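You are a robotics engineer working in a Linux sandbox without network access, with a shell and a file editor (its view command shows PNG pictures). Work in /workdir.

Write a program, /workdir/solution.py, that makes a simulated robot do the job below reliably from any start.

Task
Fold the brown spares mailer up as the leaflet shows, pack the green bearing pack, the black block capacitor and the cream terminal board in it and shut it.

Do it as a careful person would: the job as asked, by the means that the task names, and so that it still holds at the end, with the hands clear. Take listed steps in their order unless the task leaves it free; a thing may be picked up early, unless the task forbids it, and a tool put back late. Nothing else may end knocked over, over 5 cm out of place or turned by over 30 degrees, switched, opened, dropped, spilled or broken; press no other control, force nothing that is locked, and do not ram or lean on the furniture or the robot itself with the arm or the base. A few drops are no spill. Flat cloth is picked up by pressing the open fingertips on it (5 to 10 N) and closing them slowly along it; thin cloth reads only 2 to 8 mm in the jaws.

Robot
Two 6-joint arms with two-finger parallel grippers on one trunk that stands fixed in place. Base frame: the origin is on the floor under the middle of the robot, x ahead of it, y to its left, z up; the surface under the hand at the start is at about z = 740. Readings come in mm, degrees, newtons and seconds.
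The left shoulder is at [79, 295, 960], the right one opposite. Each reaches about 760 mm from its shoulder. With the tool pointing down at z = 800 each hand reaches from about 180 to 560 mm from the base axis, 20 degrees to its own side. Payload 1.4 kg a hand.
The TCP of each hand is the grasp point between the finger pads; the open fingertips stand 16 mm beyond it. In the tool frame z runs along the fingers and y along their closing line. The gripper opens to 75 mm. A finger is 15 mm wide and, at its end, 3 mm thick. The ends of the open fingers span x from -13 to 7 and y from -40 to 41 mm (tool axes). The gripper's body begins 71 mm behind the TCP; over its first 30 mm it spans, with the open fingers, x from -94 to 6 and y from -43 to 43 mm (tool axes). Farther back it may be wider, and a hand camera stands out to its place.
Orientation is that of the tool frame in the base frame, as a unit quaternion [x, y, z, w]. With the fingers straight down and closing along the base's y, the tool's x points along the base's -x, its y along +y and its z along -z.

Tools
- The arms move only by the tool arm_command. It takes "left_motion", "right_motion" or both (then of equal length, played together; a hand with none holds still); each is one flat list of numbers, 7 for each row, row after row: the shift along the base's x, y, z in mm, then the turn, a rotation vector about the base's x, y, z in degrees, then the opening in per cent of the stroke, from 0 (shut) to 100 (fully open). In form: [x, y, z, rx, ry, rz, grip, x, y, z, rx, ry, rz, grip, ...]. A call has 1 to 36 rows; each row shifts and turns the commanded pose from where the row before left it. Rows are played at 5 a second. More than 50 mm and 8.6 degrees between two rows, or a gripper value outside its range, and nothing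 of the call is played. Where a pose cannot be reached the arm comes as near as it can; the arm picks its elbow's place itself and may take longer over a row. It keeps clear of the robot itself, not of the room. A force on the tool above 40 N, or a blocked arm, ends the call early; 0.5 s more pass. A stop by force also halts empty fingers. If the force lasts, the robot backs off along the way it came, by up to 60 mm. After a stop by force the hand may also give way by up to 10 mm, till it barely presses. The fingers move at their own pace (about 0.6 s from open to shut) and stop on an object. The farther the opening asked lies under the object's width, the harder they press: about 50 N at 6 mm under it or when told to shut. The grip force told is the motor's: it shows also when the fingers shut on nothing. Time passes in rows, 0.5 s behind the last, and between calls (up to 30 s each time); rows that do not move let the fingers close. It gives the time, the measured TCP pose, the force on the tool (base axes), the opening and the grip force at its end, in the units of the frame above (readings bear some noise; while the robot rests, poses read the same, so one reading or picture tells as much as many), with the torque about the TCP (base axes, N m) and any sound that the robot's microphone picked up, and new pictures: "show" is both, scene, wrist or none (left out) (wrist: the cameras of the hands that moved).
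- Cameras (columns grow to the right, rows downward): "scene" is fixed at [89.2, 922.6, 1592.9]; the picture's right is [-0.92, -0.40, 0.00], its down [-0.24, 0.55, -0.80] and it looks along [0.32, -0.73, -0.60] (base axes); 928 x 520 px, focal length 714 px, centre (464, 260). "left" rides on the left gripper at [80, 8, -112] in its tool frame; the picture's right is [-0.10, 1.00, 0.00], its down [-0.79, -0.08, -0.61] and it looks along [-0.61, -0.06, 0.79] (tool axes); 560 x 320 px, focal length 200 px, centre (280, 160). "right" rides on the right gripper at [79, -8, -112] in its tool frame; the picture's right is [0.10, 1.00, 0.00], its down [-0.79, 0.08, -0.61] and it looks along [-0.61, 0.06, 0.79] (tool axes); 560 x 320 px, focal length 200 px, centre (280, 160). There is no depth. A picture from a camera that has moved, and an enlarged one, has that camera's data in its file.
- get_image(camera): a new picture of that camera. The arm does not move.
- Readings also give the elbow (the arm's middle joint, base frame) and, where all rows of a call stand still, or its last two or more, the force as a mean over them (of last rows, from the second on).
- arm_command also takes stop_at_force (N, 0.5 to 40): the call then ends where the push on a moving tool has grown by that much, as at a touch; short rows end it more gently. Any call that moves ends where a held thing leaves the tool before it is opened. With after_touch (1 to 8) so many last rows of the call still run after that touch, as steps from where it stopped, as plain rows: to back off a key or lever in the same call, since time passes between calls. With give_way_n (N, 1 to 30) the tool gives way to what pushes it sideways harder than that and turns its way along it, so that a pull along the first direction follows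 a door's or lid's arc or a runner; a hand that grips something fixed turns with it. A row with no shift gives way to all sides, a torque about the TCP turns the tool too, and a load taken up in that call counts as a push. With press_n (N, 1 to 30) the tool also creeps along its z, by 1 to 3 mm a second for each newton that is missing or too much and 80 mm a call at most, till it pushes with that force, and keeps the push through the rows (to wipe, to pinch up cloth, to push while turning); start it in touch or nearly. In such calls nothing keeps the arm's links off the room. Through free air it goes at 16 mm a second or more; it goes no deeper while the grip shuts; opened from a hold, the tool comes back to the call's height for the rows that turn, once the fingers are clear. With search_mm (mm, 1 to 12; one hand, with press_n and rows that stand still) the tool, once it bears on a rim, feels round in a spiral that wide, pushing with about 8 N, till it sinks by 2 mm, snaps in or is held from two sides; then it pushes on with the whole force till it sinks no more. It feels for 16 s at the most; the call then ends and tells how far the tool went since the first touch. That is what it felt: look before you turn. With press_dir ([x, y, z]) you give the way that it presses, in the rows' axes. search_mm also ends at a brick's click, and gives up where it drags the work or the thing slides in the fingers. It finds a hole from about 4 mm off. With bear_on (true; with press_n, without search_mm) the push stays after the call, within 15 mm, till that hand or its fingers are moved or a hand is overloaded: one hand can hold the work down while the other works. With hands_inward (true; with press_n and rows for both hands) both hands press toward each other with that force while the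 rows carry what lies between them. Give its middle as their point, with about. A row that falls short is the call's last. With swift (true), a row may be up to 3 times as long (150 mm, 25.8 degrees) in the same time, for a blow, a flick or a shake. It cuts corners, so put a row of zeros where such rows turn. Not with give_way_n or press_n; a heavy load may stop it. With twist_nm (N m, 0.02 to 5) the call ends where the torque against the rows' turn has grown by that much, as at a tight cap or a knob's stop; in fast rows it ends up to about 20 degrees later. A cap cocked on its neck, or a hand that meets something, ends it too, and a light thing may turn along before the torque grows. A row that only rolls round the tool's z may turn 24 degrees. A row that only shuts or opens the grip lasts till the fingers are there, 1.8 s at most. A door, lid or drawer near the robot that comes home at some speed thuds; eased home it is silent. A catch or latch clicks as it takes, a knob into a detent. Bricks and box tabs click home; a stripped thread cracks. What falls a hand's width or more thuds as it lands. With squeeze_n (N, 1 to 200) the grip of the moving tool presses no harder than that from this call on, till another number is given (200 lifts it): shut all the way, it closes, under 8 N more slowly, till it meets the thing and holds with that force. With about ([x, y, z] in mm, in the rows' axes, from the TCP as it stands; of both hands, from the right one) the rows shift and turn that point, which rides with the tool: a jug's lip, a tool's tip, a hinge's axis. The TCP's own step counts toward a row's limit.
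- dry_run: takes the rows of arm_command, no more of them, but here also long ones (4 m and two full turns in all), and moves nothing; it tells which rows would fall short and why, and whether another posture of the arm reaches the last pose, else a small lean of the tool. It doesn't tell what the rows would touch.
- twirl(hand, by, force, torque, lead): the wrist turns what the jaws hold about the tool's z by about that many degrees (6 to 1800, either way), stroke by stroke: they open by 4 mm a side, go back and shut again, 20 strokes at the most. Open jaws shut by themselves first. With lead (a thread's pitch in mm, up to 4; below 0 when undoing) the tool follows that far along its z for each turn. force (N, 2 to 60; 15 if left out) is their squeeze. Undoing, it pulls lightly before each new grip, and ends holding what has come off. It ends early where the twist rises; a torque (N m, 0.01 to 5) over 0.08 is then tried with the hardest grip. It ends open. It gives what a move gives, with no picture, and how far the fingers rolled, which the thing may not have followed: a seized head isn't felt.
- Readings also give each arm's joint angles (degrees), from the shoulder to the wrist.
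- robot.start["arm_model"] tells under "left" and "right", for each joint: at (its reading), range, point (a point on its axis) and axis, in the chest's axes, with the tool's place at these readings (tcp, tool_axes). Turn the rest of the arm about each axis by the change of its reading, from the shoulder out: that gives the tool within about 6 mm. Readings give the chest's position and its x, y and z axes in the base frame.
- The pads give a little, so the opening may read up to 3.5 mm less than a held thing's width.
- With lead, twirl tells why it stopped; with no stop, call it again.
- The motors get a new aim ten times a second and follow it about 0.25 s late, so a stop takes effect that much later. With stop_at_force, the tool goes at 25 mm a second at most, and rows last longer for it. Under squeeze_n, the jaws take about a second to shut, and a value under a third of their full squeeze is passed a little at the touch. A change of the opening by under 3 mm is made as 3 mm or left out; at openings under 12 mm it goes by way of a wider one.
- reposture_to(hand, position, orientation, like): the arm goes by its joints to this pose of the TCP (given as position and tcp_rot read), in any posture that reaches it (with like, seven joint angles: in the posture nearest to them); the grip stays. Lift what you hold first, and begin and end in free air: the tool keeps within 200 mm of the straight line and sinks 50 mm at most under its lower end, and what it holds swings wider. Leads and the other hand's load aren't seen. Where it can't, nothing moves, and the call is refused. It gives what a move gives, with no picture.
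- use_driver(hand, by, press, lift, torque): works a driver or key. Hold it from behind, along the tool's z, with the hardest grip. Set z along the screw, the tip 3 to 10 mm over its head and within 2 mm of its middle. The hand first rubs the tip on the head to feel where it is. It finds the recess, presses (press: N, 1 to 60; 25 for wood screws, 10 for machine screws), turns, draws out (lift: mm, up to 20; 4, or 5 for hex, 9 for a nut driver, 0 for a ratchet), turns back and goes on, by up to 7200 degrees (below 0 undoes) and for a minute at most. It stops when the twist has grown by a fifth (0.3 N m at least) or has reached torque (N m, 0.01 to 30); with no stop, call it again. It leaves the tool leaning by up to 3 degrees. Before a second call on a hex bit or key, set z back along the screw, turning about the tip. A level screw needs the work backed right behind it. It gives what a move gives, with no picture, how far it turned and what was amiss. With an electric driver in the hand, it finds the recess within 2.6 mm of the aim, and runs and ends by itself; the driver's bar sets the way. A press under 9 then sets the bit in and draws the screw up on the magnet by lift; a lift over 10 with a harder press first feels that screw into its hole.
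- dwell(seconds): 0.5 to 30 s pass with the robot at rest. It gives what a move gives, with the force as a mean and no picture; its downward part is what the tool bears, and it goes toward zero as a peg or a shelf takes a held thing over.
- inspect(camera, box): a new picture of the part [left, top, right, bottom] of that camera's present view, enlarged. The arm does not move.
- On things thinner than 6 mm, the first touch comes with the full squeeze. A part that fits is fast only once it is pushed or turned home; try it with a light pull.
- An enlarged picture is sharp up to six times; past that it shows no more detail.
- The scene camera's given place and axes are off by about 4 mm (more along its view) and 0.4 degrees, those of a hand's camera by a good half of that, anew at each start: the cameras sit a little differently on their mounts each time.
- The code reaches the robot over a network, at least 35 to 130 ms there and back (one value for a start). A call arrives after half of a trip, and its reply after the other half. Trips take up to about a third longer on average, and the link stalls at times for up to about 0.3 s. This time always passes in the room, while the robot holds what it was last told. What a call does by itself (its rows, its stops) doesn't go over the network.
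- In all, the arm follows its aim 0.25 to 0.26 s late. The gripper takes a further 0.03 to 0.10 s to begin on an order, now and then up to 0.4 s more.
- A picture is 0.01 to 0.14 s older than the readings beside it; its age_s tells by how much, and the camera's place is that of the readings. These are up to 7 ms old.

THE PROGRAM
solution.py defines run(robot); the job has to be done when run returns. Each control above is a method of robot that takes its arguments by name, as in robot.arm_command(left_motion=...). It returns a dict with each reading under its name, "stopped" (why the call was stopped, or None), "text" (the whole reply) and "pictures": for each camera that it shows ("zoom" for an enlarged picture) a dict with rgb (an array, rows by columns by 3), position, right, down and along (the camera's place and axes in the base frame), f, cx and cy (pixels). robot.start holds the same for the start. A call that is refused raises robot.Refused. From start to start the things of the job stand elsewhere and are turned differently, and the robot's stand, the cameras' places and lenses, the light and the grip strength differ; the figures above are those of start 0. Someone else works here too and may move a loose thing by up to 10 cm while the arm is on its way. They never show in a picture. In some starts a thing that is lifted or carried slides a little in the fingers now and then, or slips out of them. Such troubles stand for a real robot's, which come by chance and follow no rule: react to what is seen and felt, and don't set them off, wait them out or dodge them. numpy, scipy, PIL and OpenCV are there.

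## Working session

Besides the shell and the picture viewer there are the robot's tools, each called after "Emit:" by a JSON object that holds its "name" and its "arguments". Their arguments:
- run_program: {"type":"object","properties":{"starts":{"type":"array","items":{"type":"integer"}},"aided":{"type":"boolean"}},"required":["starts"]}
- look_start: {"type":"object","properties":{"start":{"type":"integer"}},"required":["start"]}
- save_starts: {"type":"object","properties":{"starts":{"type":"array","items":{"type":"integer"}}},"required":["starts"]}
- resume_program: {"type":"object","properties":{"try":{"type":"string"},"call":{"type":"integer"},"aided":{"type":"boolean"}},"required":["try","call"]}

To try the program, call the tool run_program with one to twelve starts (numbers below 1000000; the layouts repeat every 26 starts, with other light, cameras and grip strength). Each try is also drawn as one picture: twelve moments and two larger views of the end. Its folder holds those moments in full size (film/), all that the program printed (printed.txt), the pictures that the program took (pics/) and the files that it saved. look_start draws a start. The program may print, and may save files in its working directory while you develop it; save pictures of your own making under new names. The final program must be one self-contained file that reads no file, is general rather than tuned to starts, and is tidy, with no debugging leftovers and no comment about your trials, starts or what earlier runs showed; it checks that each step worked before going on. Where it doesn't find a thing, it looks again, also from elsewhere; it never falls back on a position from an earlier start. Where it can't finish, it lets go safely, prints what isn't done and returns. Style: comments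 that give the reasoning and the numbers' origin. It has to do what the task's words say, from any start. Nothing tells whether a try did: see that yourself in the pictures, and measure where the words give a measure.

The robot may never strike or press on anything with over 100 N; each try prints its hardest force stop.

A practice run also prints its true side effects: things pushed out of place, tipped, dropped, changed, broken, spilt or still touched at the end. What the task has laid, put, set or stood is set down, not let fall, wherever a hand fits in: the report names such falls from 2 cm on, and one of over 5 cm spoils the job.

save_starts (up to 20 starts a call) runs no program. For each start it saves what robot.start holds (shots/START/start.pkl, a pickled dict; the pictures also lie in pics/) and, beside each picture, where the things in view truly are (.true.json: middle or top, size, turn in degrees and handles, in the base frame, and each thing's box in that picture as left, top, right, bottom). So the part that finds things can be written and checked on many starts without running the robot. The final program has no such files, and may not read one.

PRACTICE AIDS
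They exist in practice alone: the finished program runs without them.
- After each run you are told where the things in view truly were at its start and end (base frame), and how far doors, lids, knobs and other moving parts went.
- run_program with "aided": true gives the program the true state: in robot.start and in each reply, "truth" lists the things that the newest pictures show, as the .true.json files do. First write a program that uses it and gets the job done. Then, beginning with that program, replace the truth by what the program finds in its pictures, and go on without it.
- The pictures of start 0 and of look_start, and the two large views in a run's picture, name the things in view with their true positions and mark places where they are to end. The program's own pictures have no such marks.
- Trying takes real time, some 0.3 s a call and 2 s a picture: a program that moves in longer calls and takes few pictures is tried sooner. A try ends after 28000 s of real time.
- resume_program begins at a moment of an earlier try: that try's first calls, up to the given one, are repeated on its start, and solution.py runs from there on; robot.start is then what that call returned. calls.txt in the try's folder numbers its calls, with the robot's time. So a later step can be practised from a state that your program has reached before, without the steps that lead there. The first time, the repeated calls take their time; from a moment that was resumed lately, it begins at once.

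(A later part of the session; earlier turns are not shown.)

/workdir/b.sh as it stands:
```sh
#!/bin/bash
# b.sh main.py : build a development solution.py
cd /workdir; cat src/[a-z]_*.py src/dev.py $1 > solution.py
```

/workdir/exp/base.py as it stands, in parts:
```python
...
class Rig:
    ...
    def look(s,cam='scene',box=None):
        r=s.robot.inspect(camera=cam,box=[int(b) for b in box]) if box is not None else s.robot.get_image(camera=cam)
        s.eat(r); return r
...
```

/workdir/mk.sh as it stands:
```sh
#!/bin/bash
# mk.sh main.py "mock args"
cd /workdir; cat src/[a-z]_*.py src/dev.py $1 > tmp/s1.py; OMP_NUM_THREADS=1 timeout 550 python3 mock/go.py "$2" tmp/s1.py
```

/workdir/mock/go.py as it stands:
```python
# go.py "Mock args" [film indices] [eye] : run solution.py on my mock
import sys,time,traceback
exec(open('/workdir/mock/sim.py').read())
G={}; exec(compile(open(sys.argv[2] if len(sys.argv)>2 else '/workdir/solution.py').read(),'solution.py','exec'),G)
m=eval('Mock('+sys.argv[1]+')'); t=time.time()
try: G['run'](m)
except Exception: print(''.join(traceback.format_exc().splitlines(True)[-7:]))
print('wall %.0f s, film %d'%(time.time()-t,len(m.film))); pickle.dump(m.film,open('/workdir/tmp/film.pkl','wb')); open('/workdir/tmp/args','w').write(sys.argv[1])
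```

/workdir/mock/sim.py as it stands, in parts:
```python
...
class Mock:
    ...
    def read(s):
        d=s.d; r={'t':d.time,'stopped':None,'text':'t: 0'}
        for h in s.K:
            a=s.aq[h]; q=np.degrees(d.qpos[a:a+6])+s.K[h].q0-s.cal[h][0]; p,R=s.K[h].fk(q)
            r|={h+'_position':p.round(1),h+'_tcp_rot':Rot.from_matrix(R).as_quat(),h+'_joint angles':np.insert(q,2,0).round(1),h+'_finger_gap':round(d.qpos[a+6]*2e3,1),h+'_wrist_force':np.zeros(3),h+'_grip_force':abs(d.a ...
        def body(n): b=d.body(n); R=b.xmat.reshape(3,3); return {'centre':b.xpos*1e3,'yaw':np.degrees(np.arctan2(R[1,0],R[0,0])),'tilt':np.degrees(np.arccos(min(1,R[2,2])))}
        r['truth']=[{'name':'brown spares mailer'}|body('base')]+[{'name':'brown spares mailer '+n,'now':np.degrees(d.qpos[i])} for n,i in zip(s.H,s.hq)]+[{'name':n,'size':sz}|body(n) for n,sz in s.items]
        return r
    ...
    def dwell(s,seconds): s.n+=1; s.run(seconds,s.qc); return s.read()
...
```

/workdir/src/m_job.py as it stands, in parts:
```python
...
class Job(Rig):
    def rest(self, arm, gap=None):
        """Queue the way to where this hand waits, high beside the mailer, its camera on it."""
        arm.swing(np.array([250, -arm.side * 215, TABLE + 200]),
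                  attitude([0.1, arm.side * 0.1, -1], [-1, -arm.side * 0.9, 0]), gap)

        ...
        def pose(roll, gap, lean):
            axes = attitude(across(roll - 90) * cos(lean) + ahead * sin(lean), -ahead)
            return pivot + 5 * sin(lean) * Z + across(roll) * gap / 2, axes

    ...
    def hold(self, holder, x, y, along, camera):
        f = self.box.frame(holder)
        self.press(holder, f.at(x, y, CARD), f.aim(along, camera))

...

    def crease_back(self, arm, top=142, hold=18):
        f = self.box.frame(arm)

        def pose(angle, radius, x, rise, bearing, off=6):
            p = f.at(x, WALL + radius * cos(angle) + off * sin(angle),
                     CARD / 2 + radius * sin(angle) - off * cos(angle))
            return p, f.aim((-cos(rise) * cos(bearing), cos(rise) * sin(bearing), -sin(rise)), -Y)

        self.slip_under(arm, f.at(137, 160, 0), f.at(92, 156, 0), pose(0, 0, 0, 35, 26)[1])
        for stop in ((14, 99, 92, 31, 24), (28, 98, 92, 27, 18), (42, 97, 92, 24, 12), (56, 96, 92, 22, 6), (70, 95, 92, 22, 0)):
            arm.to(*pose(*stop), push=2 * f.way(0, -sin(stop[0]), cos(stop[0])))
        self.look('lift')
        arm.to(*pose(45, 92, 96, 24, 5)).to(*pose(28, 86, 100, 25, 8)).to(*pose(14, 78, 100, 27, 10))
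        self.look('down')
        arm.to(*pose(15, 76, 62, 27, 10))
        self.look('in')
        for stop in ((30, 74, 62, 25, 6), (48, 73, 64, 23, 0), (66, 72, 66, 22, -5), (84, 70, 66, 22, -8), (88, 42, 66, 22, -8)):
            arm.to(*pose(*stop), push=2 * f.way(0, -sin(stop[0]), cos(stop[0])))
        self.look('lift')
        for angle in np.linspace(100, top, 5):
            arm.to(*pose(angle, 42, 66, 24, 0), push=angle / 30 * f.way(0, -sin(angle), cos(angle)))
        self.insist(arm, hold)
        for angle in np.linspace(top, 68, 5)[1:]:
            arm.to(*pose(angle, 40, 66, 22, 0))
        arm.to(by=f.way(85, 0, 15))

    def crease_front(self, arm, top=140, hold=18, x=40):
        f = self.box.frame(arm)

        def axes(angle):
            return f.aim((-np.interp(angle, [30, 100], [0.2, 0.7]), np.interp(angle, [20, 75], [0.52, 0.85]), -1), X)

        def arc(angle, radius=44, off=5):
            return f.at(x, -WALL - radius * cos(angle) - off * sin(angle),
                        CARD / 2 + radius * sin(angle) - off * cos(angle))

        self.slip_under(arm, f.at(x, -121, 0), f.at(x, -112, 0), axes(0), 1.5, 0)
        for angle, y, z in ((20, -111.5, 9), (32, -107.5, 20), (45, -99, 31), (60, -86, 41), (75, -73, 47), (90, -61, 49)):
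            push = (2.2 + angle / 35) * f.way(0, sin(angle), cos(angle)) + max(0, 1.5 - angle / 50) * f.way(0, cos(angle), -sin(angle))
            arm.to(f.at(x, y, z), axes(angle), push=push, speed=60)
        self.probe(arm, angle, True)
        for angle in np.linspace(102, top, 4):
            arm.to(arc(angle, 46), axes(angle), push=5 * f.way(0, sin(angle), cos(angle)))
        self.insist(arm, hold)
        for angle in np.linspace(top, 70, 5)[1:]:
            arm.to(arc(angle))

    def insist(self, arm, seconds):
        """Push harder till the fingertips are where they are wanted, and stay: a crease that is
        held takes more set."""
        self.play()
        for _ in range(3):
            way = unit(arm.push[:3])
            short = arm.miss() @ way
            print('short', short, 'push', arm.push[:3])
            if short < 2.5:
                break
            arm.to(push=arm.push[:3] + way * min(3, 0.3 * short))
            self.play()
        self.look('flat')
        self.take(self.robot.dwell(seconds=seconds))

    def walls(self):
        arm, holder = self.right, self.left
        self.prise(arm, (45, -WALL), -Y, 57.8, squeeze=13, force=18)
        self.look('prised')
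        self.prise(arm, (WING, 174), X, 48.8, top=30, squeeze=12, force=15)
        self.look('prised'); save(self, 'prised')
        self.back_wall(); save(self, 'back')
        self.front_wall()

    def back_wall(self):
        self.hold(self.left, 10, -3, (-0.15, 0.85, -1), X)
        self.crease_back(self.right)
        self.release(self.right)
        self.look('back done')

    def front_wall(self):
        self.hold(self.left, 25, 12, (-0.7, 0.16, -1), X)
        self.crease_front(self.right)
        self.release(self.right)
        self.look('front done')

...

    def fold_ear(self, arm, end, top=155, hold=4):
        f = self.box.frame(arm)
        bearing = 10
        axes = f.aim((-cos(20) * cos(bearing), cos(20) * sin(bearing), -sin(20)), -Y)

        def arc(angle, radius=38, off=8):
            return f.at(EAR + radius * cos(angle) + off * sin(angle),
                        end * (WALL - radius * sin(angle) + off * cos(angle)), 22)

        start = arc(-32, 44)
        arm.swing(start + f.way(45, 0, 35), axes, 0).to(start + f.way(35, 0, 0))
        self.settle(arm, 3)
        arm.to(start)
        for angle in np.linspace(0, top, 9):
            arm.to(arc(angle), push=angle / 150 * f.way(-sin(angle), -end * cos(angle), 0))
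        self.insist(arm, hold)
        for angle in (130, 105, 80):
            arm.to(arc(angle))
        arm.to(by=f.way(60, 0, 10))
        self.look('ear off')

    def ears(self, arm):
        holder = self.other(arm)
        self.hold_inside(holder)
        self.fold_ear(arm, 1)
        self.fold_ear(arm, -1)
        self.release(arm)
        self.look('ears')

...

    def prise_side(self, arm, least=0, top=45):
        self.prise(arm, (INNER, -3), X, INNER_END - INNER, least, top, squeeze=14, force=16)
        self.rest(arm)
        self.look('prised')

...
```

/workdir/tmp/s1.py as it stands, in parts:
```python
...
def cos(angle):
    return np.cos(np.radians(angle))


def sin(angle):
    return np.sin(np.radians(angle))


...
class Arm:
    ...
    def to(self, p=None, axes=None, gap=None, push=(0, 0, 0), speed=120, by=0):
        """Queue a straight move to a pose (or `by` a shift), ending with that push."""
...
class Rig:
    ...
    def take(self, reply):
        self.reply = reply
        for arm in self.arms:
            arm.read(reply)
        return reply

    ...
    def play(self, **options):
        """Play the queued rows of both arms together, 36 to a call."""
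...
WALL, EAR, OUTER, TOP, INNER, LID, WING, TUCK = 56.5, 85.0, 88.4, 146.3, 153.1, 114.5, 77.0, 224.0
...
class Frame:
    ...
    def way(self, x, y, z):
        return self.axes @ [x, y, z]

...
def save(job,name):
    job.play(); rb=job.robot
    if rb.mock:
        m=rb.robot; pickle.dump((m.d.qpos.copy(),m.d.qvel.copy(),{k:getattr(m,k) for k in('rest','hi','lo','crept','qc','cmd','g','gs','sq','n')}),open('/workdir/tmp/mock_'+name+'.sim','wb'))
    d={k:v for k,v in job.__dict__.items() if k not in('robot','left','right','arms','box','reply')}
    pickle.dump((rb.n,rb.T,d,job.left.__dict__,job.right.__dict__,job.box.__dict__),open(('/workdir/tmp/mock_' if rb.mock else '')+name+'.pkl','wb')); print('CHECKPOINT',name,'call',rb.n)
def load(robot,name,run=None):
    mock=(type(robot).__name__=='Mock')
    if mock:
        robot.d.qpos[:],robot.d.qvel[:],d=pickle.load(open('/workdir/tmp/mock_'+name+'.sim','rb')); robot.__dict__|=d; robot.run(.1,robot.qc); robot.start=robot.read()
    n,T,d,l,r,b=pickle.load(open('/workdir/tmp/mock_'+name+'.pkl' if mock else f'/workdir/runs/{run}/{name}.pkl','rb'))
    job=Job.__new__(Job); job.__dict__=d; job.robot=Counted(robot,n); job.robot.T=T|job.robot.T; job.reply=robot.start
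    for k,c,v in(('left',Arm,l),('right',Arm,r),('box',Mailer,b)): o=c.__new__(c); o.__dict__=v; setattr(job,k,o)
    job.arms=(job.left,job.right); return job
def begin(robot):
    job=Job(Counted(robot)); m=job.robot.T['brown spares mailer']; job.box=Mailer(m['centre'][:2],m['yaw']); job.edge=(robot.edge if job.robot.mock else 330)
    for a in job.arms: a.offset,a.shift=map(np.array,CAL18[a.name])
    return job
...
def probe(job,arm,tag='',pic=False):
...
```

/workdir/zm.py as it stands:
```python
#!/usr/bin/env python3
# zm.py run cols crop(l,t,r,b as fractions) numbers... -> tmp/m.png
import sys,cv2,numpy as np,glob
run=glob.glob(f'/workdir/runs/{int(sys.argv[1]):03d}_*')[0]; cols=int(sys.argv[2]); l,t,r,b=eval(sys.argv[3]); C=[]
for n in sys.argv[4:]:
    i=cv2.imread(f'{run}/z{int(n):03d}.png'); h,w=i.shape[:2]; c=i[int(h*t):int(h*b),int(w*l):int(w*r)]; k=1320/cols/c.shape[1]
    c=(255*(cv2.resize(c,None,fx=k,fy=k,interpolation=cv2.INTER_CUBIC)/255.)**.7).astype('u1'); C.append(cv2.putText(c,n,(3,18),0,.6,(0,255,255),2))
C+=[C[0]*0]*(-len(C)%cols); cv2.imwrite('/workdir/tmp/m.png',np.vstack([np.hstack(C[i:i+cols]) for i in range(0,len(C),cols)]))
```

View /workdir/tmp/m1.png

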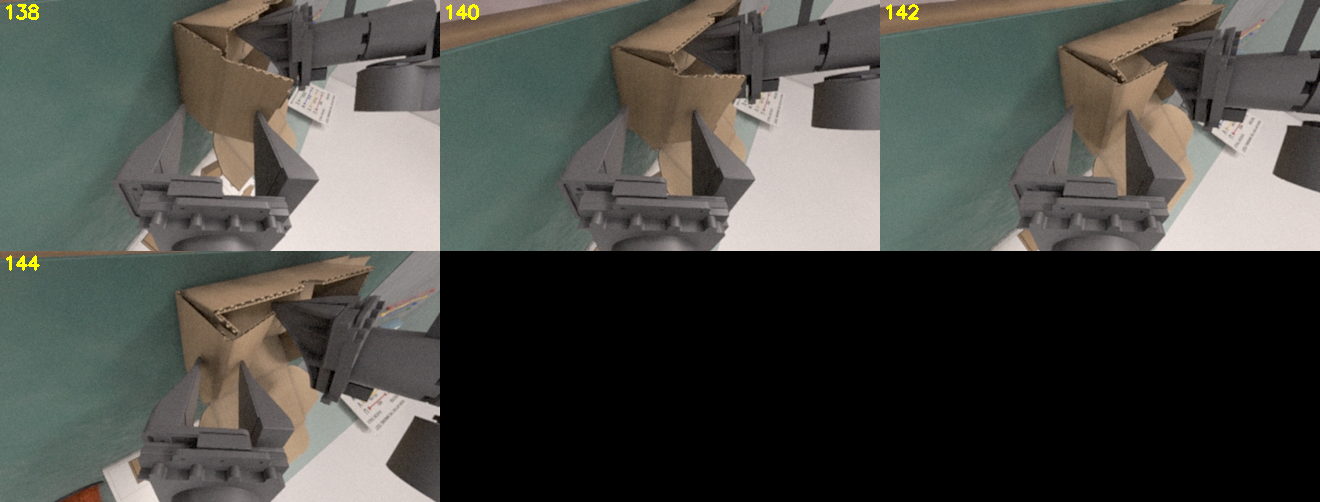

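View /workdir/tmp/m2.png

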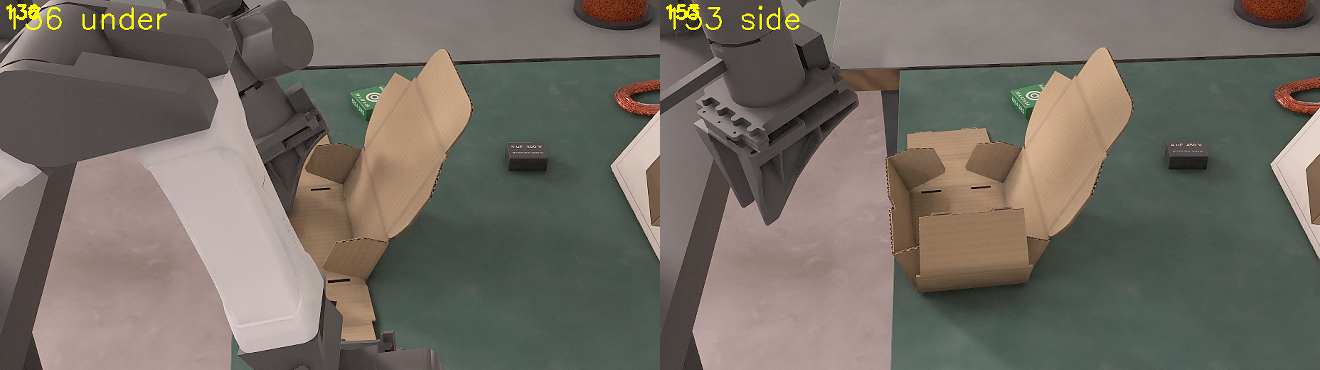

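```bash
cd /workdir; cut -c1-200 runs/035_start18/printed.txt; echo; cut -c1-200 runs/036_start18/printed.txt; cat t/b.py
```

```text
lean 5
gap 70.0 miss [ 0.7 -0.4  1.8]
[rolled] c25 t55 box(411,-8,-89,tilt0) FW41
gap 60.9
[prised] c27 t59 box(413,-7,-89,tilt0) FW15
lean 30
gap 66.8 miss [3.3 0.3 4.3]
[rolled] c35 t73 box(412,-6,-89,tilt0) RLW16
gap 46.9
[prised] c37 t76 box(412,-6,-89,tilt0) 
CHECKPOINT prised call 37
felt -2.1215991192195647
hover miss [ 0.7  0.4 -0.3]
[under] c45 t88 box(412,-6,-88,tilt0) RLW35
under miss [1.1 1.8 1.4]
[lift] c47 t90 box(412,-6,-88,tilt0) BW52 lid6 RLW40
[down] c49 t92 box(412,-6,-88,tilt0) BW20 lid1 RLW19
[in] c51 t93 box(413,-5,-88,tilt0) RLW29
[lift] c53 t95 box(415,-3,-86,tilt0) BW84 RLW19
short 10.61054511590279 push [-2.9 -0.1 -3.7]
short 7.259392402035766 push [-4.8 -0.1 -6.1]
short 5.079227132455961 push [-6.1 -0.1 -7.8]
[flat] c58 t100 box(415,-3,-86,tilt0) BW137 LBE-5 lid-15 RBE-5
  !! 60 the left forearm leant on something, up to 4 N
[back done] c61 t126 box(415,-3,-86,tilt0) 
CHECKPOINT back call 61
felt -11.01045405893243
hover miss [-0.4 -0.4 -0.7]
[under] c69 t135 box(415,-4,-86,tilt0) BW80 LBE-1 lid-5
under miss [-0.4 -1.5  0.2]
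[20] c71 t136 box(415,-4,-86,tilt0) FW21
      r tip [  37.7 -108.4   11.4] miss [ 1.3 -3.  -2.4] F [-0.   0.1  2.8] read [-0.2  2.2  4.9] dq [ 0.3  0.3  0.4 -0.1  0.1 -0.1]
      l tip [-31.5   6.    3.2] miss [5.5 6.1 3. ] F [  0.6   0.5 -13.7] read [  4.5   4.1 -21.7]
[32] c73 t137 box(415,-4,-86,tilt0) FW29
      r tip [  36.5 -106.6   20.5] miss [ 2.5 -0.8 -0.5] F [ 0.5 -0.8  5.5] read [ 4.2 -2.6  4.9] dq [ 0.4  0.2  0.4 -0.2  1.1 -0.2]
      l tip [-31.5   6.    3.2] miss [5.5 6.1 3. ] F [  0.6   0.5 -13.7] read [  5.1   4.  -21. ]
[45] c75 t139 box(415,-4,-86,tilt0) FW37
      r tip [  38.8 -101.5   29.9] miss [0.2 2.6 1.1] F [-0.1  2.   2.2] read [ 6.  -0.5  5. ] dq [ 0.   0.2  0.4 -1.3  0.7 -0.6]
      l tip [-31.5   6.1   3.1] miss [5.5 6.  3.1] F [  0.6   0.5 -13.7] read [  5.1   4.  -21.8]
[60] c77 t140 box(415,-4,-86,tilt0) FW43
      r tip [ 39.3 -96.7  35.3] miss [-0.3 10.8  5.7] F [-0.6  6.7 -1.7] read [4.7 4.2 2.7] dq [-0.6  0.3 -0.2 -2.2  1.3 -1.3]
      l tip [-31.4   6.1   3.1] miss [5.4 5.9 3.1] F [  0.7   0.5 -14. ] read [  4.    3.9 -21.9]
[75] c79 t141 box(415,-4,-86,tilt0) FW63
      r tip [ 39.6 -78.6  41.7] miss [-0.6  5.6  5.3] F [-0.9  5.8 -0.7] read [ 0.7  6.2 -6.3] dq [-0.4 -0.2  0.4 -1.9  0.4 -1. ]
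      l tip [-31.4   6.2   3.1] miss [5.4 5.9 3.1] F [  0.7   0.5 -14. ] read [  4.1   4.5 -22.2]
[90] c81 t142 box(415,-4,-86,tilt0) FW74
      r tip [ 41.1 -69.5  39.9] miss [-2.   8.5  9.1] F [-0.4  5.5 -0. ] read [ 2.   5.4 -5.9] dq [-0.3 -0.4  0.1 -2.1  0.7 -0.9]
      l tip [-31.4   6.2   3.1] miss [5.4 5.9 3.1] F [  0.7   0.5 -14. ] read [  5.9   4.5 -21.6]
short 1.1731040109509614 push [ 3.2  0.2 -3.8]
[flat] c83 t144 box(415,-4,-86,tilt0) FW137 LFE-4 RBE1 RFE-4
[front done] c86 t169 box(416,-4,-85,tilt0) FW83 LFE-0 RFE-0
CHECKPOINT walls call 86

short -5.618217890602507 push [0.9 0.5 0. ]
[flat] c92 t179 box(416,-4,-86,tilt0) BW67 FW83 RBE150 RLW19
[ear off] c95 t186 box(416,-4,-86,tilt0) RBE88
short -1.6089444088910618 push [-1.   0.4  0. ]
[flat] c98 t190 box(416,-4,-86,tilt0) FW76 RFE146
[ear off] c101 t197 box(416,-4,-86,tilt0) RFE84
[ears] c103 t202 box(416,-4,-86,tilt0) 
short -1.875882657136166 push [ 1.  -0.4  0. ]
[flat] c108 t211 box(416,-4,-86,tilt0) BW70 LBE146
[ear off] c111 t217 box(416,-4,-86,tilt0) LBE85
short -4.552100608789068 push [-0.9 -0.5  0. ]
[flat] c114 t222 box(416,-4,-86,tilt0) LFE148
[ear off] c117 t229 box(417,-4,-86,tilt0) LFE84
[ears] c119 t234 box(417,-4,-86,tilt0) 
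CHECKPOINT ears call 119
def run(robot):
    job=begin(robot)
    for arm in job.arms:
        f=job.box.frame(arm)
        for top in (45,50,55,60,65):
            def pose(roll,gap,lean):
                out,ahead=f.way(1,0,0),f.way(0,1,0); ac=lambda r: out*cos(r)+Z*sin(r)
                return f.at(141,-3,3)+ac(roll)*gap/2, attitude(ac(roll-90)*cos(lean)+ahead*sin(lean),-ahead)
            print(arm.name,top,[l for l in range(0,45,5) if arm.reaches(*pose(top,62,l)) and arm.reaches(*pose(0,75,l))])
```

```bash
cd /workdir; ls runs/036_start18/pics | head -30; head -c 600 runs/036_start18/pics/$(ls runs/036_start18/pics | grep json | head -1); echo; cut -c1-200 runs/038_start18/printed.txt; cut -c1-200 runs/037_start18/printed.txt; ./zm.py 36 3 "(0.15,0.1,.85,.9)" 92 95 98 101 108 119
```

```text
110_zoom.json
110_zoom.png
117_zoom.json
117_zoom.png
121_zoom.json
121_zoom.png
124_zoom.json
124_zoom.png
128_zoom.json
128_zoom.png
130_zoom.json
130_zoom.png
136_zoom.json
136_zoom.png
140_zoom.json
140_zoom.png
143_zoom.json
143_zoom.png
147_zoom.json
147_zoom.png
149_zoom.json
149_zoom.png
{"position": [401.7, -817.2, 1411.3], "right": [0.9976, -0.069, 0.0], "down": [-0.0425, -0.615, -0.7874], "along": [0.0543, 0.7855, -0.6165], "f": 1320.5, "cx": 482.5, "cy": 295.8, "age_s": 0.038}
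lean 15
gap 63.0 miss [0.5 2.4 2.3]
[rolled] c124 t244 box(417,-3,-86,tilt0) BW65 FW76 LBE85 LFE84 lid-5 RBE128 RFE102 RIW9 RLW19
gap 44.8
[prised] c127 t250 box(417,-1,-86,tilt0) RBE88 RFE84
CHECKPOINT pr call 127
felt -2.2219274634809336
hover miss [ 0.5 -0.5 -0.8]
[under] c135 t260 box(417,-2,-86,tilt0) RIW14 ROW3 RWT3
under miss [ 1.  -3.  -1.9]
  !! 137 taken
  !! 138 taken
[outer 20] c138 t262 box(417,-2,-86,tilt0) RIW20 ROW19 RWT8
      r tip [175.5  -4.4  46.8] miss [ 0.7 -1.6 -1.6] F [-0.3 -0.   1.1] read [-2.8 -4.7  4.9] dq [-0.1  0.   0.3 -0.2  0.1 -0.1]
  !! 140 taken
  !! 141 taken
[outer 52] c141 t263 box(417,-2,-86,tilt0) ROW54
      r tip [153.   -4.1  63.6] miss [ 1.8 -1.9 -4.8] F [-1.1  0.5  0.2] read [-3.6 -5.3  3. ] dq [-0.2  0.3  0.6 -0.8  0.6  0.4]
  !! 143 taken
  !! 144 taken
[raised] c144 t266 box(417,-2,-86,tilt0) RBE95 RFE99 ROW92
      r tip [85.2 -9.  67.4] miss [ 1.4  3.1 -0.7] F [-1.8  0.8 -1. ] read [-2.9 -0.4 -3. ] dq [-0.2  0.1 -0.  -0.7  0.4  0.5]
  !! 146 taken
  !! 147 taken
[roll 86] c147 t268 box(417,-2,-86,tilt0) FW73 RBE119 RFE141 RIW29 ROW100 RWT23
      r tip [62.9 -6.1 60.5] miss [  6.1   0.1 -10.4] F [-4.5  1.4 -4.8] read [-4.1 -3.7  0.9] dq [-0.1  0.4  0.6 -0.4  2.6 -0.2]
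  !! 149 taken
  !! 150 taken
[roll 134] c150 t270 box(417,-2,-86,tilt0) BW61 FW64 RBE143 RFE148 ROW108 RWT53
      r tip [59.7 -4.1 50.3] miss [ 12.1  -1.9 -16.1] F [-5.2  2.8 -9.3] read [-3.5 -4.8 -3.2] dq [-0.3  1.5  0.7 -0.4  2.9 -0.1]
  !! 152 taken
  !! 153 taken
[rolled] c153 t272 box(417,-2,-86,tilt0) BW56 FW57 RBE154 RFE154 RIW20 ROW113 RWT79
      r tip [61.8  0.1 44.9] miss [ 16.3  -6.1 -18.8] F [ -5.9   3.  -14. ] read [ -3.5   2.2 -12.3] dq [-0.1  1.3  0.6  1.4  4.3 -0.7]
opening 6.3
  !! 155 taken
  !! 156 taken
[pinched] c156 t274 box(417,-2,-86,tilt0) BW52 FW53 RBE168 RFE168 RIW-52 ROW117 RWT161
      r tip [62.5  0.8 45.7] miss [ 21.5  -6.7 -29.7] F [ -3.8   7.9 -22.1] read [ -5.2   9.6 -20.9] dq [-0.9  3.5  1.9 -2.2  2.7 -0.1]
  !! 157 stopped in row 2 (right hand): the force on the tool passed its limit at 40 N (the readings are from after the stop); the commanded pose is now the measured one
Traceback (most recent call last):
  File "solution.py", line 829, in run
    job.prise_side(job.right,15,42); save(job,'pr'); job.side(job.right); save(job,'s1')
                                                     ~~~~~~~~^^^^^^^^^^^
  File "solution.py", line 749, in side
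    self.roll_side(arm)
    ~~~~~~~~~~~~~~^^^^^
  File "solution.py", line 739, in roll_side
    self.play(squeeze_n=200)
    ~~~~~~~~~^^^^^^^^^^^^^^^
  File "solution.py", line 300, in play
    raise Stopped(reply["stopped"])
<run_path>.Stopped: stopped in row 2 (right hand): the force on the tool passed its limit at 40 N (the readings are from after the stop); the commanded pose is now the measured one
lean 15
gap 62.6 miss [-0.   1.6  2.1]
[rolled] c124 t242 box(417,-4,-86,tilt0) BW70 FW75 LBE85 LFE84 lid-5 RBE88 RFE85 RIW25 RLW19 RWT10
gap 57.4
[prised] c127 t248 box(417,-3,-86,tilt0) RFE84 RIW6 RWT1
lean 15
gap 64.8 miss [ 0.4 -1.7  1.7]
[rolled] c135 t259 box(417,-4,-86,tilt0) LIW28 LWT8
gap 57.0
[prised] c138 t265 box(417,-4,-86,tilt0) LIW8 LWT1
CHECKPOINT pr call 138
felt -1.7652715263601326
hover miss [ 0.1 -0.7 -0.7]
[under] c146 t276 box(417,-4,-86,tilt0) 
under miss [ 1.3 13.6  3.1]
[raised] c148 t278 box(417,-4,-86,tilt0) RIW17 ROW56 RWT9
      r tip [133.5   1.6  99.4] miss [  4.4  -7.6 -10.3] F [ 0.8 -1.6  1.3] read [-1.9 -3.9  3.1] dq [-0.5  0.7  0.7  1.1  0.6 -0. ]
short 9.827081304084256 push [-0.1  1.4 -3.3]
short -15.226982012301901 push [-0.2  2.5 -6. ]
[flat] c151 t281 box(417,-4,-85,tilt0) RIW10 RWT3
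[creased] c154 t290 box(417,-4,-85,tilt0) RIW9 ROW40
      r tip [163.   -2.8  62.9] miss [-1.7 -6.  -1.7] F [ 0.1 -0.8  0.1] read [ 2.6  4.8 -2.8] dq [ 0.  -0.1  0.6  0.6 -0.5 -0.7]
[behind] c157 t294 box(417,-4,-85,tilt0) RIW14 ROW27 RWT5
      r tip [110.4  -3.3  49.2] miss [-12.4  -2.7   3.5] F [-6.6  3.  -3.6] read [-8.5 -0.6 -5.8] dq [ 1.4  0.1  0.2 -1.4 -1.   1.1]
[up] c159 t296 box(417,-4,-85,tilt0) RBE96 RFE98 RIW1 ROW92 RWT-4
      r tip [62.8 -3.6 79.9] miss [ 2.  -2.4 -9.3] F [-4.   0.9 -1.4] read [-3.4  2.   0.7] dq [ 0.   1.1  0.2 -0.1  0.9  0.4]
[roll 90] c161 t297 box(417,-4,-85,tilt0) RBE98 RFE101 RIW-2 RWT-7
      r tip [64.4  1.5 62.7] miss [ 2.9 -7.5 -9.1] F [-3.   0.3 -3.2] read [-2.7  0.8  1.3] dq [0.1 0.7 0.5 0.7 0.3 0. ]
[roll 124] c163 t299 box(417,-4,-85,tilt0) BW68 FW72 RBE123 RFE132 RIW1 ROW100 RWT-3
      r tip [61.2 -0.3 53.3] miss [  8.2  -5.7 -15.8] F [ -5.1   4.7 -14.4] read [ -4.8   6.3 -11.9] dq [ 0.2  1.7  0.7 -0.4  2.  -0.7]
[rolled] c165 t300 box(417,-4,-85,tilt0) BW64 FW65 RBE148 RFE150 RIW-10 ROW108 RWT-12
      r tip [61.9  1.7 47.5] miss [ 14.9  -7.7 -25.1] F [ -4.6   4.9 -14.4] read [ -4.7   5.6 -20.6] dq [-0.3  2.8  1.  -0.6  2.9  0.6]
opening 33.2
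[pinched] c167 t302 box(417,-4,-85,tilt0) BW46 FW46 RBE157 RFE158 ROW121 RWT-8
      r tip [53.5  3.2 40.3] miss [ 31.5  -9.2 -26.3] F [  0.5   7.7 -20.1] read [ -0.6   5.7 -17.6] dq [-0.9  2.5  2.4 -0.7  5.3  0.4]
[side] c170 t309 box(250,-217,-39,tilt69) BW62 FW92 RBE91 RFE90 RIW1 ROW45 RWT-2
CHECKPOINT s1 call 170
```

View /workdir/tmp/m.png

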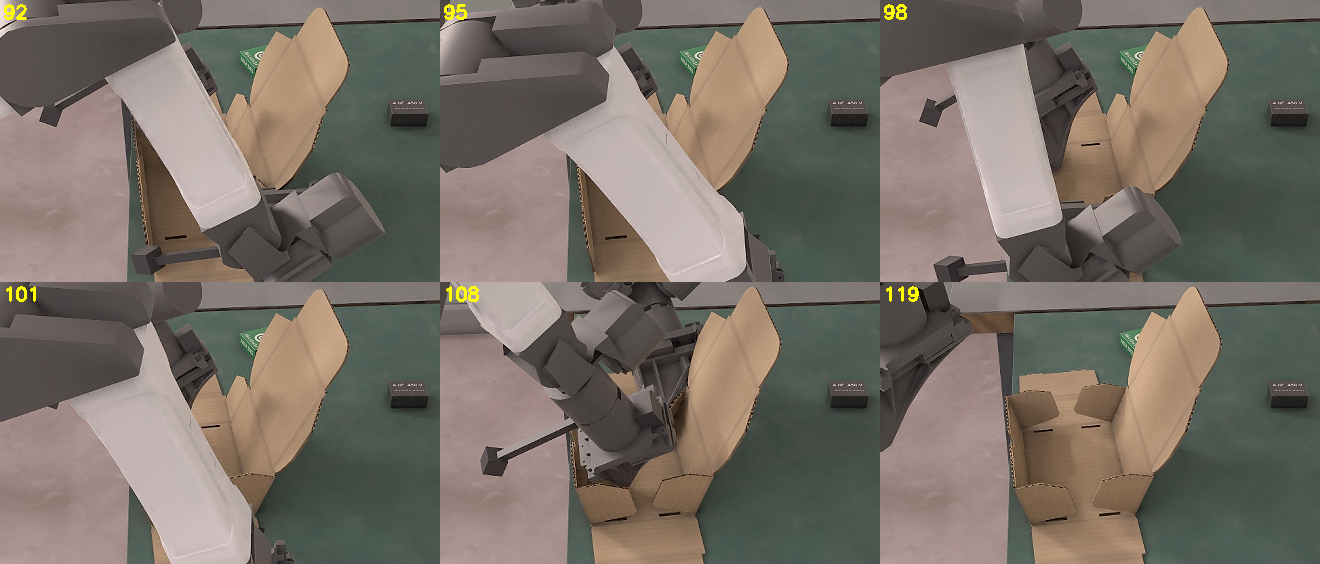

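```bash
cd /workdir; python3 - <<'E'
import re
s=open('src/m_job.py').read()
s=s.replace("def crease_back(self, arm, top=142, hold=18):","def crease_back(self, arm, top=158, hold=14):")
s=s.replace("""        for angle in np.linspace(100, top, 5):
            arm.to(*pose(angle, 42, 66, 24, 0), push=angle / 30 * f.way(0, -sin(angle), cos(angle)))""",
"""        for angle in np.linspace(100, top, 6):
            arm.to(*pose(angle, 44, 66, 26, 0), push=(angle - 60) / 10 * f.way(0, -sin(angle), cos(angle)))""")
s=s.replace("def crease_front(self, arm, top=140, hold=18, x=40):","def crease_front(self, arm, top=156, hold=14, x=40):")
s=s.replace("        self.probe(arm, angle, True)\n        for angle in np.linspace(102, top, 4):","        for angle in np.linspace(102, top, 5):")
s=s.replace("""        self.look('prised'); save(self, 'prised')""","""        self.look('prised')
        self.prise_side(self.right)
        self.prise_side(self.left); save(self, 'prised')""")
s=s.replace("def prise_side(self, arm, least=0, top=45):","def prise_side(self, arm, least=0, top=48):")
s=s.replace("self.hold(self.left, 10, -3, (-0.15, 0.85, -1), X)","self.hold(self.left, 10, -18, (-0.15, 0.85, -1), X)")
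s=s.replace("self.hold(self.left, 25, 12, (-0.7, 0.16, -1), X)","self.hold(self.left, 25, 16, (-0.7, 0.16, -1), X)")
s=s.replace("def fold_ear(self, arm, end, top=155, hold=4):","def fold_ear(self, arm, end, top=146, hold=6):")
s=s.replace("end * (WALL - radius * sin(angle) + off * cos(angle)), 22)","end * (WALL - radius * sin(angle) + off * cos(angle)), 20)")
s=s.replace("bearing = 10\n        axes = f.aim","bearing = 16 if end > 0 else 5\n        axes = f.aim")
s=s.replace("push=angle / 150 * f.way(-sin(angle), -end * cos(angle), 0))","push=angle / 200 * f.way(-sin(angle), -end * cos(angle), 0))")
open('src/m_job.py','w').write(s)
E
cat > t/c.py <<'E'
def run(robot):
    job=begin(robot); job.rest(job.left); job.rest(job.right); job.play(); job.walls(); save(job,'walls'); job.ears(job.right); job.ears(job.left); save(job,'ears')
E
./mk.sh t/c.py "blank=(409,-8,-89),edge=330" | cut -c1-330
```

```text
lean 5
gap 66.6 miss [-3.   0.7  0.8]
[rolled] c5 t10 box(411,-7,-89,tilt0) FW4
      f43 hits: base/Rtip 27, front wall/Rtip 16
gap 44.4
[prised] c6 t14 box(411,-7,-89,tilt0) 
      f59 hits: base/Rtip 22
lean 30
gap 62.9 miss [ 0.9 -0.7 -0.5]
[rolled] c10 t23 box(411,-7,-89,tilt0) RLW2
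      f99 hits: lid/Rtip 19, Rlid wing/Rtip 18, Rtip/table 29
gap 44.6
[prised] c11 t26 box(411,-7,-89,tilt0) 
      f113 hits: lid/Rtip 19
lean 5
gap 61.5 miss [ 0.6  1.3 -0.4]
[rolled] c15 t35 box(411,-6,-89,tilt0) RIW49 RWT3
      f150 hits: Rinner wall/Rtip 35, Router wall/Rtip 16, Rtip/Rwall top 18, Rtip/table 27
gap 51.5
[prised] c17 t40 box(411,-6,-89,tilt0) RIW23 RWT-0
      f175 hits: Rinner wall/Rtip 19, Rtip/Rwall top 18
lean 15
gap 61.5 miss [ 0.8 -0.8 -0.5]
[rolled] c21 t49 box(411,-6,-88,tilt0) LIW49 LWT3
      f214 hits: Linner wall/Ltip 43, Louter wall/Ltip 13, Ltip/Lwall top 20, Ltip/table 17
gap 49.0
[prised] c23 t55 box(411,-6,-88,tilt0) LIW22 LWT-0
      f240 hits: Ltip/Lwall top 19
CHECKPOINT prised call 23
felt 0.2807598833178586
hover miss [ 0.2  0.2 -0.4]
[under] c27 t63 box(411,-6,-88,tilt0) 
      f274 hits: base/Ltip 14, Rtip/table 4
under miss [ 3.8 -6.8 -2. ]
[lift] c28 t65 box(411,-6,-88,tilt0) 
      f281 hits: base/Ltip 14
[down] c29 t66 box(411,-6,-88,tilt0) 
      f287 hits: base/Ltip 14
[in] c30 t67 box(411,-6,-88,tilt0) 
      f290 hits: base/Ltip 14
[lift] c31 t69 box(411,-6,-88,tilt0) 
      f297 hits: base/Ltip 14
short -25.089181969522027 push [-3.7 -0.1 -9.1]
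[flat] c32 t71 box(411,-6,-88,tilt0) RIW16 RWT-4
      f305 hits: base/Ltip 15, base/Rtip 7, Rbody/Rinner wall 5
[back done] c34 t91 box(411,-6,-88,tilt0) RIW23 RWT-0
      f337 hits: base/Ltip 15, base/Rtip 7, Rbody/Rinner wall 6
CHECKPOINT back call 34
felt -7.236598337509724
hover miss [-0.   0.   0.1]
[under] c40 t99 box(411,-6,-88,tilt0) FW1
      f367 hits: base/Ltip 16, front wall/Rtip 1
under miss [ 4.6 -1.9  1.6]
short -9.028869066238945 push [ 2.   0.1 -4.6]
[flat] c41 t102 box(412,-6,-88,tilt0) FW7
      f382 hits: base/Ltip 27, front wall/Rtip 13
[front done] c43 t122 box(412,-6,-88,tilt0) 
      f409 hits: base/Ltip 17
CHECKPOINT walls call 43
short -27.33642803889918 push [0.6 0.4 0. ]
[flat] c45 t129 box(410,-7,-90,tilt0) RIW98 RWT11
      f439 hits: base/Ltip 34, Rbody/Rinner wall 30, Rfinger/Rinner wall 11
[ear off] c47 t136 box(406,-8,-92,tilt0) RIW46 RWT-3
      f447 hits: base/Ltip 40, Rbody/Rinner wall 6, Rfinger/Rinner wall 18
short -15.903114975713958 push [-0.6  0.4  0. ]
[flat] c50 t141 box(425,13,-84,tilt0) RIW105 RWT54
      f468 hits: base/Ltip 57, Rbody/table 120, Rfinger/Rinner wall 18, Rinner wall/Rtip 17
[ear off] c52 t149 box(426,13,-84,tilt0) RIW61 RWT29
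      f476 hits: base/Ltip 36, Rfinger/Rinner wall 12, Rinner wall/Rtip 13
[ears] c53 t153 box(426,13,-84,tilt0) 
      f496 hits: base/Ltip 23
short -27.229113180910737 push [ 0.6 -0.3  0. ]
[flat] c55 t160 box(424,13,-82,tilt0) LIW98 LWT12
      f526 hits: base/Rtip 38, Lbody/Linner wall 32, Lfinger/Linner wall 8
[ear off] c57 t168 box(421,13,-80,tilt0) LIW44 LWT-3
      f534 hits: base/Rtip 46, Lbody/Linner wall 6, Lfinger/Linner wall 41
short -25.72235965401831 push [-0.5 -0.5  0. ]
[flat] c62 t174 box(425,15,-82,tilt0) LIW128 LOW3 LWT36
      f560 hits: base/Rtip 60, Lbody/Linner wall 6, Lbody/table 33, Lfinger/Linner wall 179, Linner wall/Ltip 88
[ear off] c64 t182 box(434,11,-85,tilt0) LIW49 LOW-0 LWT3
      f568 hits: base/Rtip 42, Lbody/Linner wall 6, Lbody/table 35, Lfinger/Linner wall 48, Linner wall/Ltip 26
[ears] c65 t186 box(434,11,-85,tilt0) LIW68 LWT17
      f587 hits: base/Rtip 27, Lfinger/Linner wall 4, Linner wall/Ltip 4
CHECKPOINT ears call 65
wall 98 s, film 588
```

```bash
cd /workdir; python3 - <<'E'
s=open('src/m_job.py').read()
s=s.replace("""        self.look('prised')
        self.prise_side(self.right)
        self.prise_side(self.left); save(self, 'prised')""","""        self.look('prised'); save(self, 'prised')""")
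s=s.replace("def prise_side(self, arm, least=0, top=48):","def prise_side(self, arm, least=15, top=36):")
open('src/m_job.py','w').write(s)
E
cat > t/c.py <<'E'
def run(robot):
    job=begin(robot); job.rest(job.left); job.rest(job.right); job.play(); job.back_wall(); job.front_wall(); save(job,'walls'); job.ears(job.right); job.ears(job.left); save(job,'ears')
E
./mk.sh t/c.py "blank=(411,-7,-89),edge=330,angles={'front wall':15,'right lid wing':17}" | cut -c1-330
```

```text
felt 0.24741686595702372
hover miss [ 0.3  0.  -0.3]
[under] c5 t10 box(411,-7,-89,tilt0) FW15 RLW35
      f42 hits: base/Ltip 15, Rlid wing/Rtip 3, Rtip/table 4
under miss [0.4 5.2 3.7]
[lift] c6 t12 box(410,-6,-89,tilt0) BW59 lid7 RLW30
      f49 hits: base/Ltip 26, Rlid wing/Rtip 4
[down] c7 t13 box(409,-6,-89,tilt0) BW24 lid-1 RLW17
      f55 hits: base/Ltip 16, Rlid wing/Rtip 3
[in] c8 t14 box(410,-6,-89,tilt0) BW19 lid-3 RLW30
      f58 hits: base/Ltip 15, Rfinger/Rlid wing 3
[lift] c9 t16 box(410,-4,-88,tilt0) BW79 lid1 RLW18
      f65 hits: base/Ltip 18, lid/Rtip 6, Rfinger/Rlid wing 4, Rlid wing/Rtip 4
short 11.942660695174162 push [-3.7 -0.1 -9.1]
short 11.109069225333162 push [ -4.8  -0.1 -11.9]
short 10.096157615043294 push [ -5.9  -0.1 -14.6]
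[flat] c13 t20 box(405,-2,-89,tilt0) BW142 LBE-10 lid-16 RBE-10 tuck-5
      f79 hits: back wall/Rtip 184, base/Ltip 36, Lwrist/tuck 19, lid/Rtip 116, Rlid wing/Rtip 28
[back done] c15 t41 box(405,-2,-89,tilt0) BW85 LBE-0 lid-0 RBE-0 tuck-3
      f113 hits: back wall/Rtip 20, base/Ltip 16, Lwrist/tuck 15
felt -7.084105420886123
hover miss [0.  0.2 0.1]
[under] c21 t49 box(405,-2,-89,tilt0) 
      f144 hits: base/Ltip 16
under miss [-0.2 -0.5 -0.2]
short 8.39404103292975 push [ 2.   0.  -4.6]
short 8.14773103573471 push [ 3.1  0.  -6.9]
short 7.890833223683538 push [ 4.1  0.  -9.1]
[flat] c25 t55 box(405,-2,-89,tilt0) FW145 LFE-15 RFE-15
      f166 hits: base/Ltip 24, front wall/Rtip 27
[front done] c27 t75 box(405,-2,-89,tilt0) FW93 LFE-29 RFE-29
      f197 hits: base/Ltip 24, front wall/Rtip 27
CHECKPOINT walls call 27
short -1.1878396265525404 push [0.6 0.4 0. ]
[flat] c29 t81 box(405,-2,-89,tilt0) RBE143
      f227 hits: base/Ltip 17, Rback ear/Rtip 3
[ear off] c31 t89 box(405,-2,-89,tilt0) RBE83
      f235 hits: base/Ltip 17, Rback ear/Rtip 2
short 7.366741066063911 push [-0.6  0.4  0. ]
short 0.6042334068239407 push [-2.5  1.6  0. ]
[flat] c34 t94 box(417,14,-80,tilt0) FW96 RFE28
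      f256 hits: base/Ltip 39, front wall/Lfinger 14, Rbody/table 65, Rfinger/Rfront ear 11, Rfront ear/Rtip 83
[ear off] c36 t102 box(418,15,-80,tilt0) FW93 RFE4
      f264 hits: base/Ltip 27, front wall/Lfinger 3, Rfinger/Rfront ear 10, Rfront ear/Rtip 8
[ears] c37 t106 box(418,15,-80,tilt0) 
      f284 hits: base/Ltip 17, front wall/Lfinger 0
short -1.4293361304373906 push [ 0.7 -0.3  0. ]
[flat] c39 t113 box(418,15,-80,tilt0) LBE143
      f314 hits: base/Rtip 18, Lback ear/Ltip 4
[ear off] c41 t120 box(418,15,-80,tilt0) LBE83
      f322 hits: base/Rtip 17, Lback ear/Ltip 3
short -0.22080622583327764 push [-0.5 -0.5  0. ]
[flat] c43 t125 box(428,7,-86,tilt0) FW88
      f340 hits: base/Rtip 44, front wall/Ltip 2, front wall/Rfinger 10, Lbody/Linner wall 19, Lbody/table 94, Lfront ear/Ltip 26
[ear off] c45 t132 box(428,7,-86,tilt0) FW93
      f348 hits: base/Rtip 18, front wall/Ltip 1
[ears] c46 t136 box(428,7,-86,tilt0) 
      f367 hits: base/Rtip 16, front wall/Rfinger 0
CHECKPOINT ears call 46
wall 108 s, film 368
```

```bash
cd /workdir; python3 - <<'E'
s=open('src/m_job.py').read()
s=s.replace("def crease_back(self, arm, top=158, hold=14):","def crease_back(self, arm, top=152, hold=20):")
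s=s.replace("def crease_front(self, arm, top=156, hold=14, x=40):","def crease_front(self, arm, top=152, hold=20, x=40):")
s=s.replace("start = arc(-32, 44)","start = arc(-36, 44)")
s=s.replace("""        self.look('flat')
        self.take(self.robot.dwell(seconds=seconds))""","""        self.look('flat')
        self.take(self.robot.dwell(seconds=seconds))
        self.look('held')""")
s=s.replace("""        arm.to(by=f.way(85, 0, 15))""","""        self.look('let')
        arm.to(by=f.way(85, 0, 15))""")
s=s.replace("""        self.look('lift')
        arm.to(*pose(45, 92""","""        arm.to(*pose(45, 92""").replace("""        self.look('down')
""","").replace("""        self.look('in')
""","").replace("""        self.look('lift')
""","")
open('src/m_job.py','w').write(s)
E
cat > t/a.py <<'E'
def run(robot):
    job=load(robot,'prised','035_start18')
    job.back_wall(); save(job,'back'); job.front_wall(); save(job,'walls'); job.robot.dwell(seconds=20); job.look('later'); job.ears(job.right); save(job,'ears1')
E
./b.sh t/a.py
```

```text
(no output)
```

Emit:
{"name": "resume_program", "arguments": {"try": "035_start18", "call": 37, "aided": true}}

```text
start 18: the program ran to its end; ended at 225 s after 54 calls; force stops 0; side effects: none; picture: runs/040_start18/film.png
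truly, at the start (base frame, mm): brown spares mailer middle [469.0, -72.0, 741.0], turned -87.0 degrees; green bearing pack middle [523.0, 262.0, 749.0], turned -70.0 degrees; brown spares mailer inside top [473.0, -72.0, 743.0], turned -87.0 degrees; black block capacitor middle [696.0, 104.0, 750.0], turned 13.0 degrees; cream terminal board middle [407.0, -386.0, 751.0], turned -152.0 degrees; brown spares mailer right front ear middle [391.0, -186.0, 741.0], turned to -0.0 degrees (shut 90.0, open 0.0); brown spares mailer front wall middle [384.0, -76.0, 741.0], turned to 0.0 degrees (shut 90.0, open 0.0); brown spares mailer right outer wall middle [475.0, -189.0, 741.0], turned to -0.0 degrees (shut 90.0, open 0.0); brown spares mailer left front ear middle [380.0, 33.0, 741.0], turned to -0.0 degrees (shut 90.0, open 0.0); brown spares mailer right wall top middle [477.0, -222.0, 741.0], turned to 0.0 degrees (shut 90.0, open 0.0); brown spares mailer right inner wall middle [478.0, -254.0, 741.0], turned to 0.0 degrees (shut 90.0, open 0.0); brown spares mailer left outer wall middle [463.0, 45.0, 741.0], turned to -0.0 degrees (shut 90.0, open 0.0); brown spares mailer right back ear middle [559.0, -178.0, 741.0], turned to 0.0 degrees (shut 90.0, open 0.0); brown spares mailer back wall middle [555.0, -68.0, 741.0], turned to -0.0 degrees (shut 90.0, open 0.0); brown spares mailer left wall top middle [462.0, 78.0, 741.0], turned to 0.0 degrees (shut 90.0, open 0.0); brown spares mailer left inner wall middle [460.0, 109.0, 741.0], turned to 0.0 degrees (shut 90.0, open 0.0)
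truly, at the end (base frame, mm): brown spares mailer middle [417.0, -4.0, 741.0], turned -86.0 degrees; green bearing pack middle [523.0, 263.0, 749.0], turned -70.0 degrees; brown spares mailer inside top [421.0, -3.0, 743.0], turned -86.0 degrees; black block capacitor middle [697.0, 124.0, 750.0], turned -4.0 degrees; cream terminal board middle [407.0, -386.0, 751.0], turned -152.0 degrees; brown spares mailer left front ear middle [337.0, 96.0, 769.0], turned to -36.1 degrees (shut 90.0, open 0.0); brown spares mailer right front ear middle [353.0, -114.0, 769.0], turned to -36.5 degrees (shut 90.0, open 0.0); brown spares mailer left inner wall middle [403.0, 177.0, 742.0], turned to 0.1 degrees (shut 90.0, open 0.0); brown spares mailer left wall top middle [406.0, 146.0, 742.0], turned to -0.1 degrees (shut 90.0, open 0.0); brown spares mailer right inner wall middle [430.0, -185.0, 742.0], turned to 0.0 degrees (shut 90.0, open 0.0); brown spares mailer left outer wall middle [408.0, 113.0, 742.0], turned to 0.1 degrees (shut 90.0, open 0.0); brown spares mailer right wall top middle [428.0, -153.0, 742.0], turned to 0.0 degrees (shut 90.0, open 0.0); brown spares mailer right outer wall middle [425.0, -121.0, 742.0], turned to 0.0 degrees (shut 90.0, open 0.0); brown spares mailer left lid wing middle [499.0, 101.0, 850.0], turned to 0.1 degrees (shut 90.0, open 0.0); brown spares mailer front wall middle [360.0, -8.0, 770.0], turned to 88.6 degrees (shut 90.0, open 0.0); brown spares mailer right lid wing middle [507.0, -95.0, 852.0], turned to 17.9 degrees (shut 90.0, open 0.0)
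truly, parts that move: brown spares mailer right front ear turns from 90 (shut) to 0 (open) degrees: -0 at the start, -65 to 0.1 on the way, -36.5 at the end; brown spares mailer front wall turns from 90 (shut) to 0 (open) degrees: 0 at the start, 0 to 156.8 on the way, 88.6 at the end; brown spares mailer right outer wall turns from 90 (shut) to 0 (open) degrees: -0 at the start, -0 to 0.3 on the way, 0 at the end; brown spares mailer left front ear turns from 90 (shut) to 0 (open) degrees: -0 at the start, -65 to 0.3 on the way, -36.1 at the end; brown spares mailer right wall top turns from 90 (shut) to 0 (open) degrees: 0 at the start, 0 to 0.1 on the way, 0 at the end; brown spares mailer right inner wall turns from 90 (shut) to 0 (open) degrees: 0 at the start, 0 to 0.1 on the way, 0 at the end; brown spares mailer left outer wall turns from 90 (shut) to 0 (open) degrees: -0 at the start, -0 to 0.3 on the way, 0.1 at the end; brown spares mailer right back ear turns from 90 (shut) to 0 (open) degrees: 0 at the start, -17.9 to 140.3 on the way, 78.6 at the end
felt -1.9207515187526782
hover miss [-0.1 -0.5  0.3]
[under] c44 t87 box(413,-6,-88,tilt0) FW15 RLW34
under miss [0.2 2.7 2. ]
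  !! 45 the left forearm leant on something, up to 5 N
short 7.5710471098341765 push [-4.3 -0.1 -8.1]
short 4.864065740567388 push [ -5.4  -0.1 -10.1]
short 2.8327226480916123 push [ -6.1  -0.1 -11.4]
[flat] c49 t96 box(416,-3,-86,tilt0) BW144 lid-12 RBE-18 RLW18
[held] c51 t116 box(415,-3,-86,tilt0) 
  !! 52 the left forearm leant on something, up to 14 N
[let] c53 t119 box(415,-3,-86,tilt0) BW131 LBE-9 lid4 RBE-7
  !! 54 the left forearm leant on something, up to 6 N
[back done] c55 t124 box(415,-3,-86,tilt0) 
CHECKPOINT back call 55
felt -10.027041347764714
hover miss [ 0.1 -0.5 -0.2]
[under] c65 t136 box(416,-3,-86,tilt0) BW84 lid1
under miss [-0.5 -1.5 -0.5]
short 4.850206947107294 push [ 2.3  0.2 -4.4]
short 1.9354779245736564 push [ 3.   0.2 -5.7]
[flat] c68 t141 box(416,-3,-86,tilt0) FW148 LFE-32 RFE-32
[held] c70 t162 box(416,-3,-86,tilt0) FW157 LFE-65 RFE-65
[front done] c72 t168 box(416,-3,-86,tilt0) FW94 LFE-36 RFE-36
CHECKPOINT walls call 72
[later] c74 t168 box(416,-3,-86,tilt0) 
short -2.2103569278027595 push [0.6 0.4 0. ]
[flat] c78 t197 box(416,-4,-86,tilt0) BW74 FW90 RBE139
[held] c80 t204 box(417,-4,-86,tilt0) 
[ear off] c82 t206 box(417,-4,-86,tilt0) RBE82
short -5.087912050649876 push [-0.6  0.4  0. ]
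[flat] c85 t211 box(417,-4,-86,tilt0) 
[held] c87 t218 box(417,-4,-86,tilt0) 
[ear off] c89 t220 box(417,-4,-86,tilt0) BW73 RBE79
[ears] c91 t225 box(417,-4,-86,tilt0) 
CHECKPOINT ears1 call 91
```

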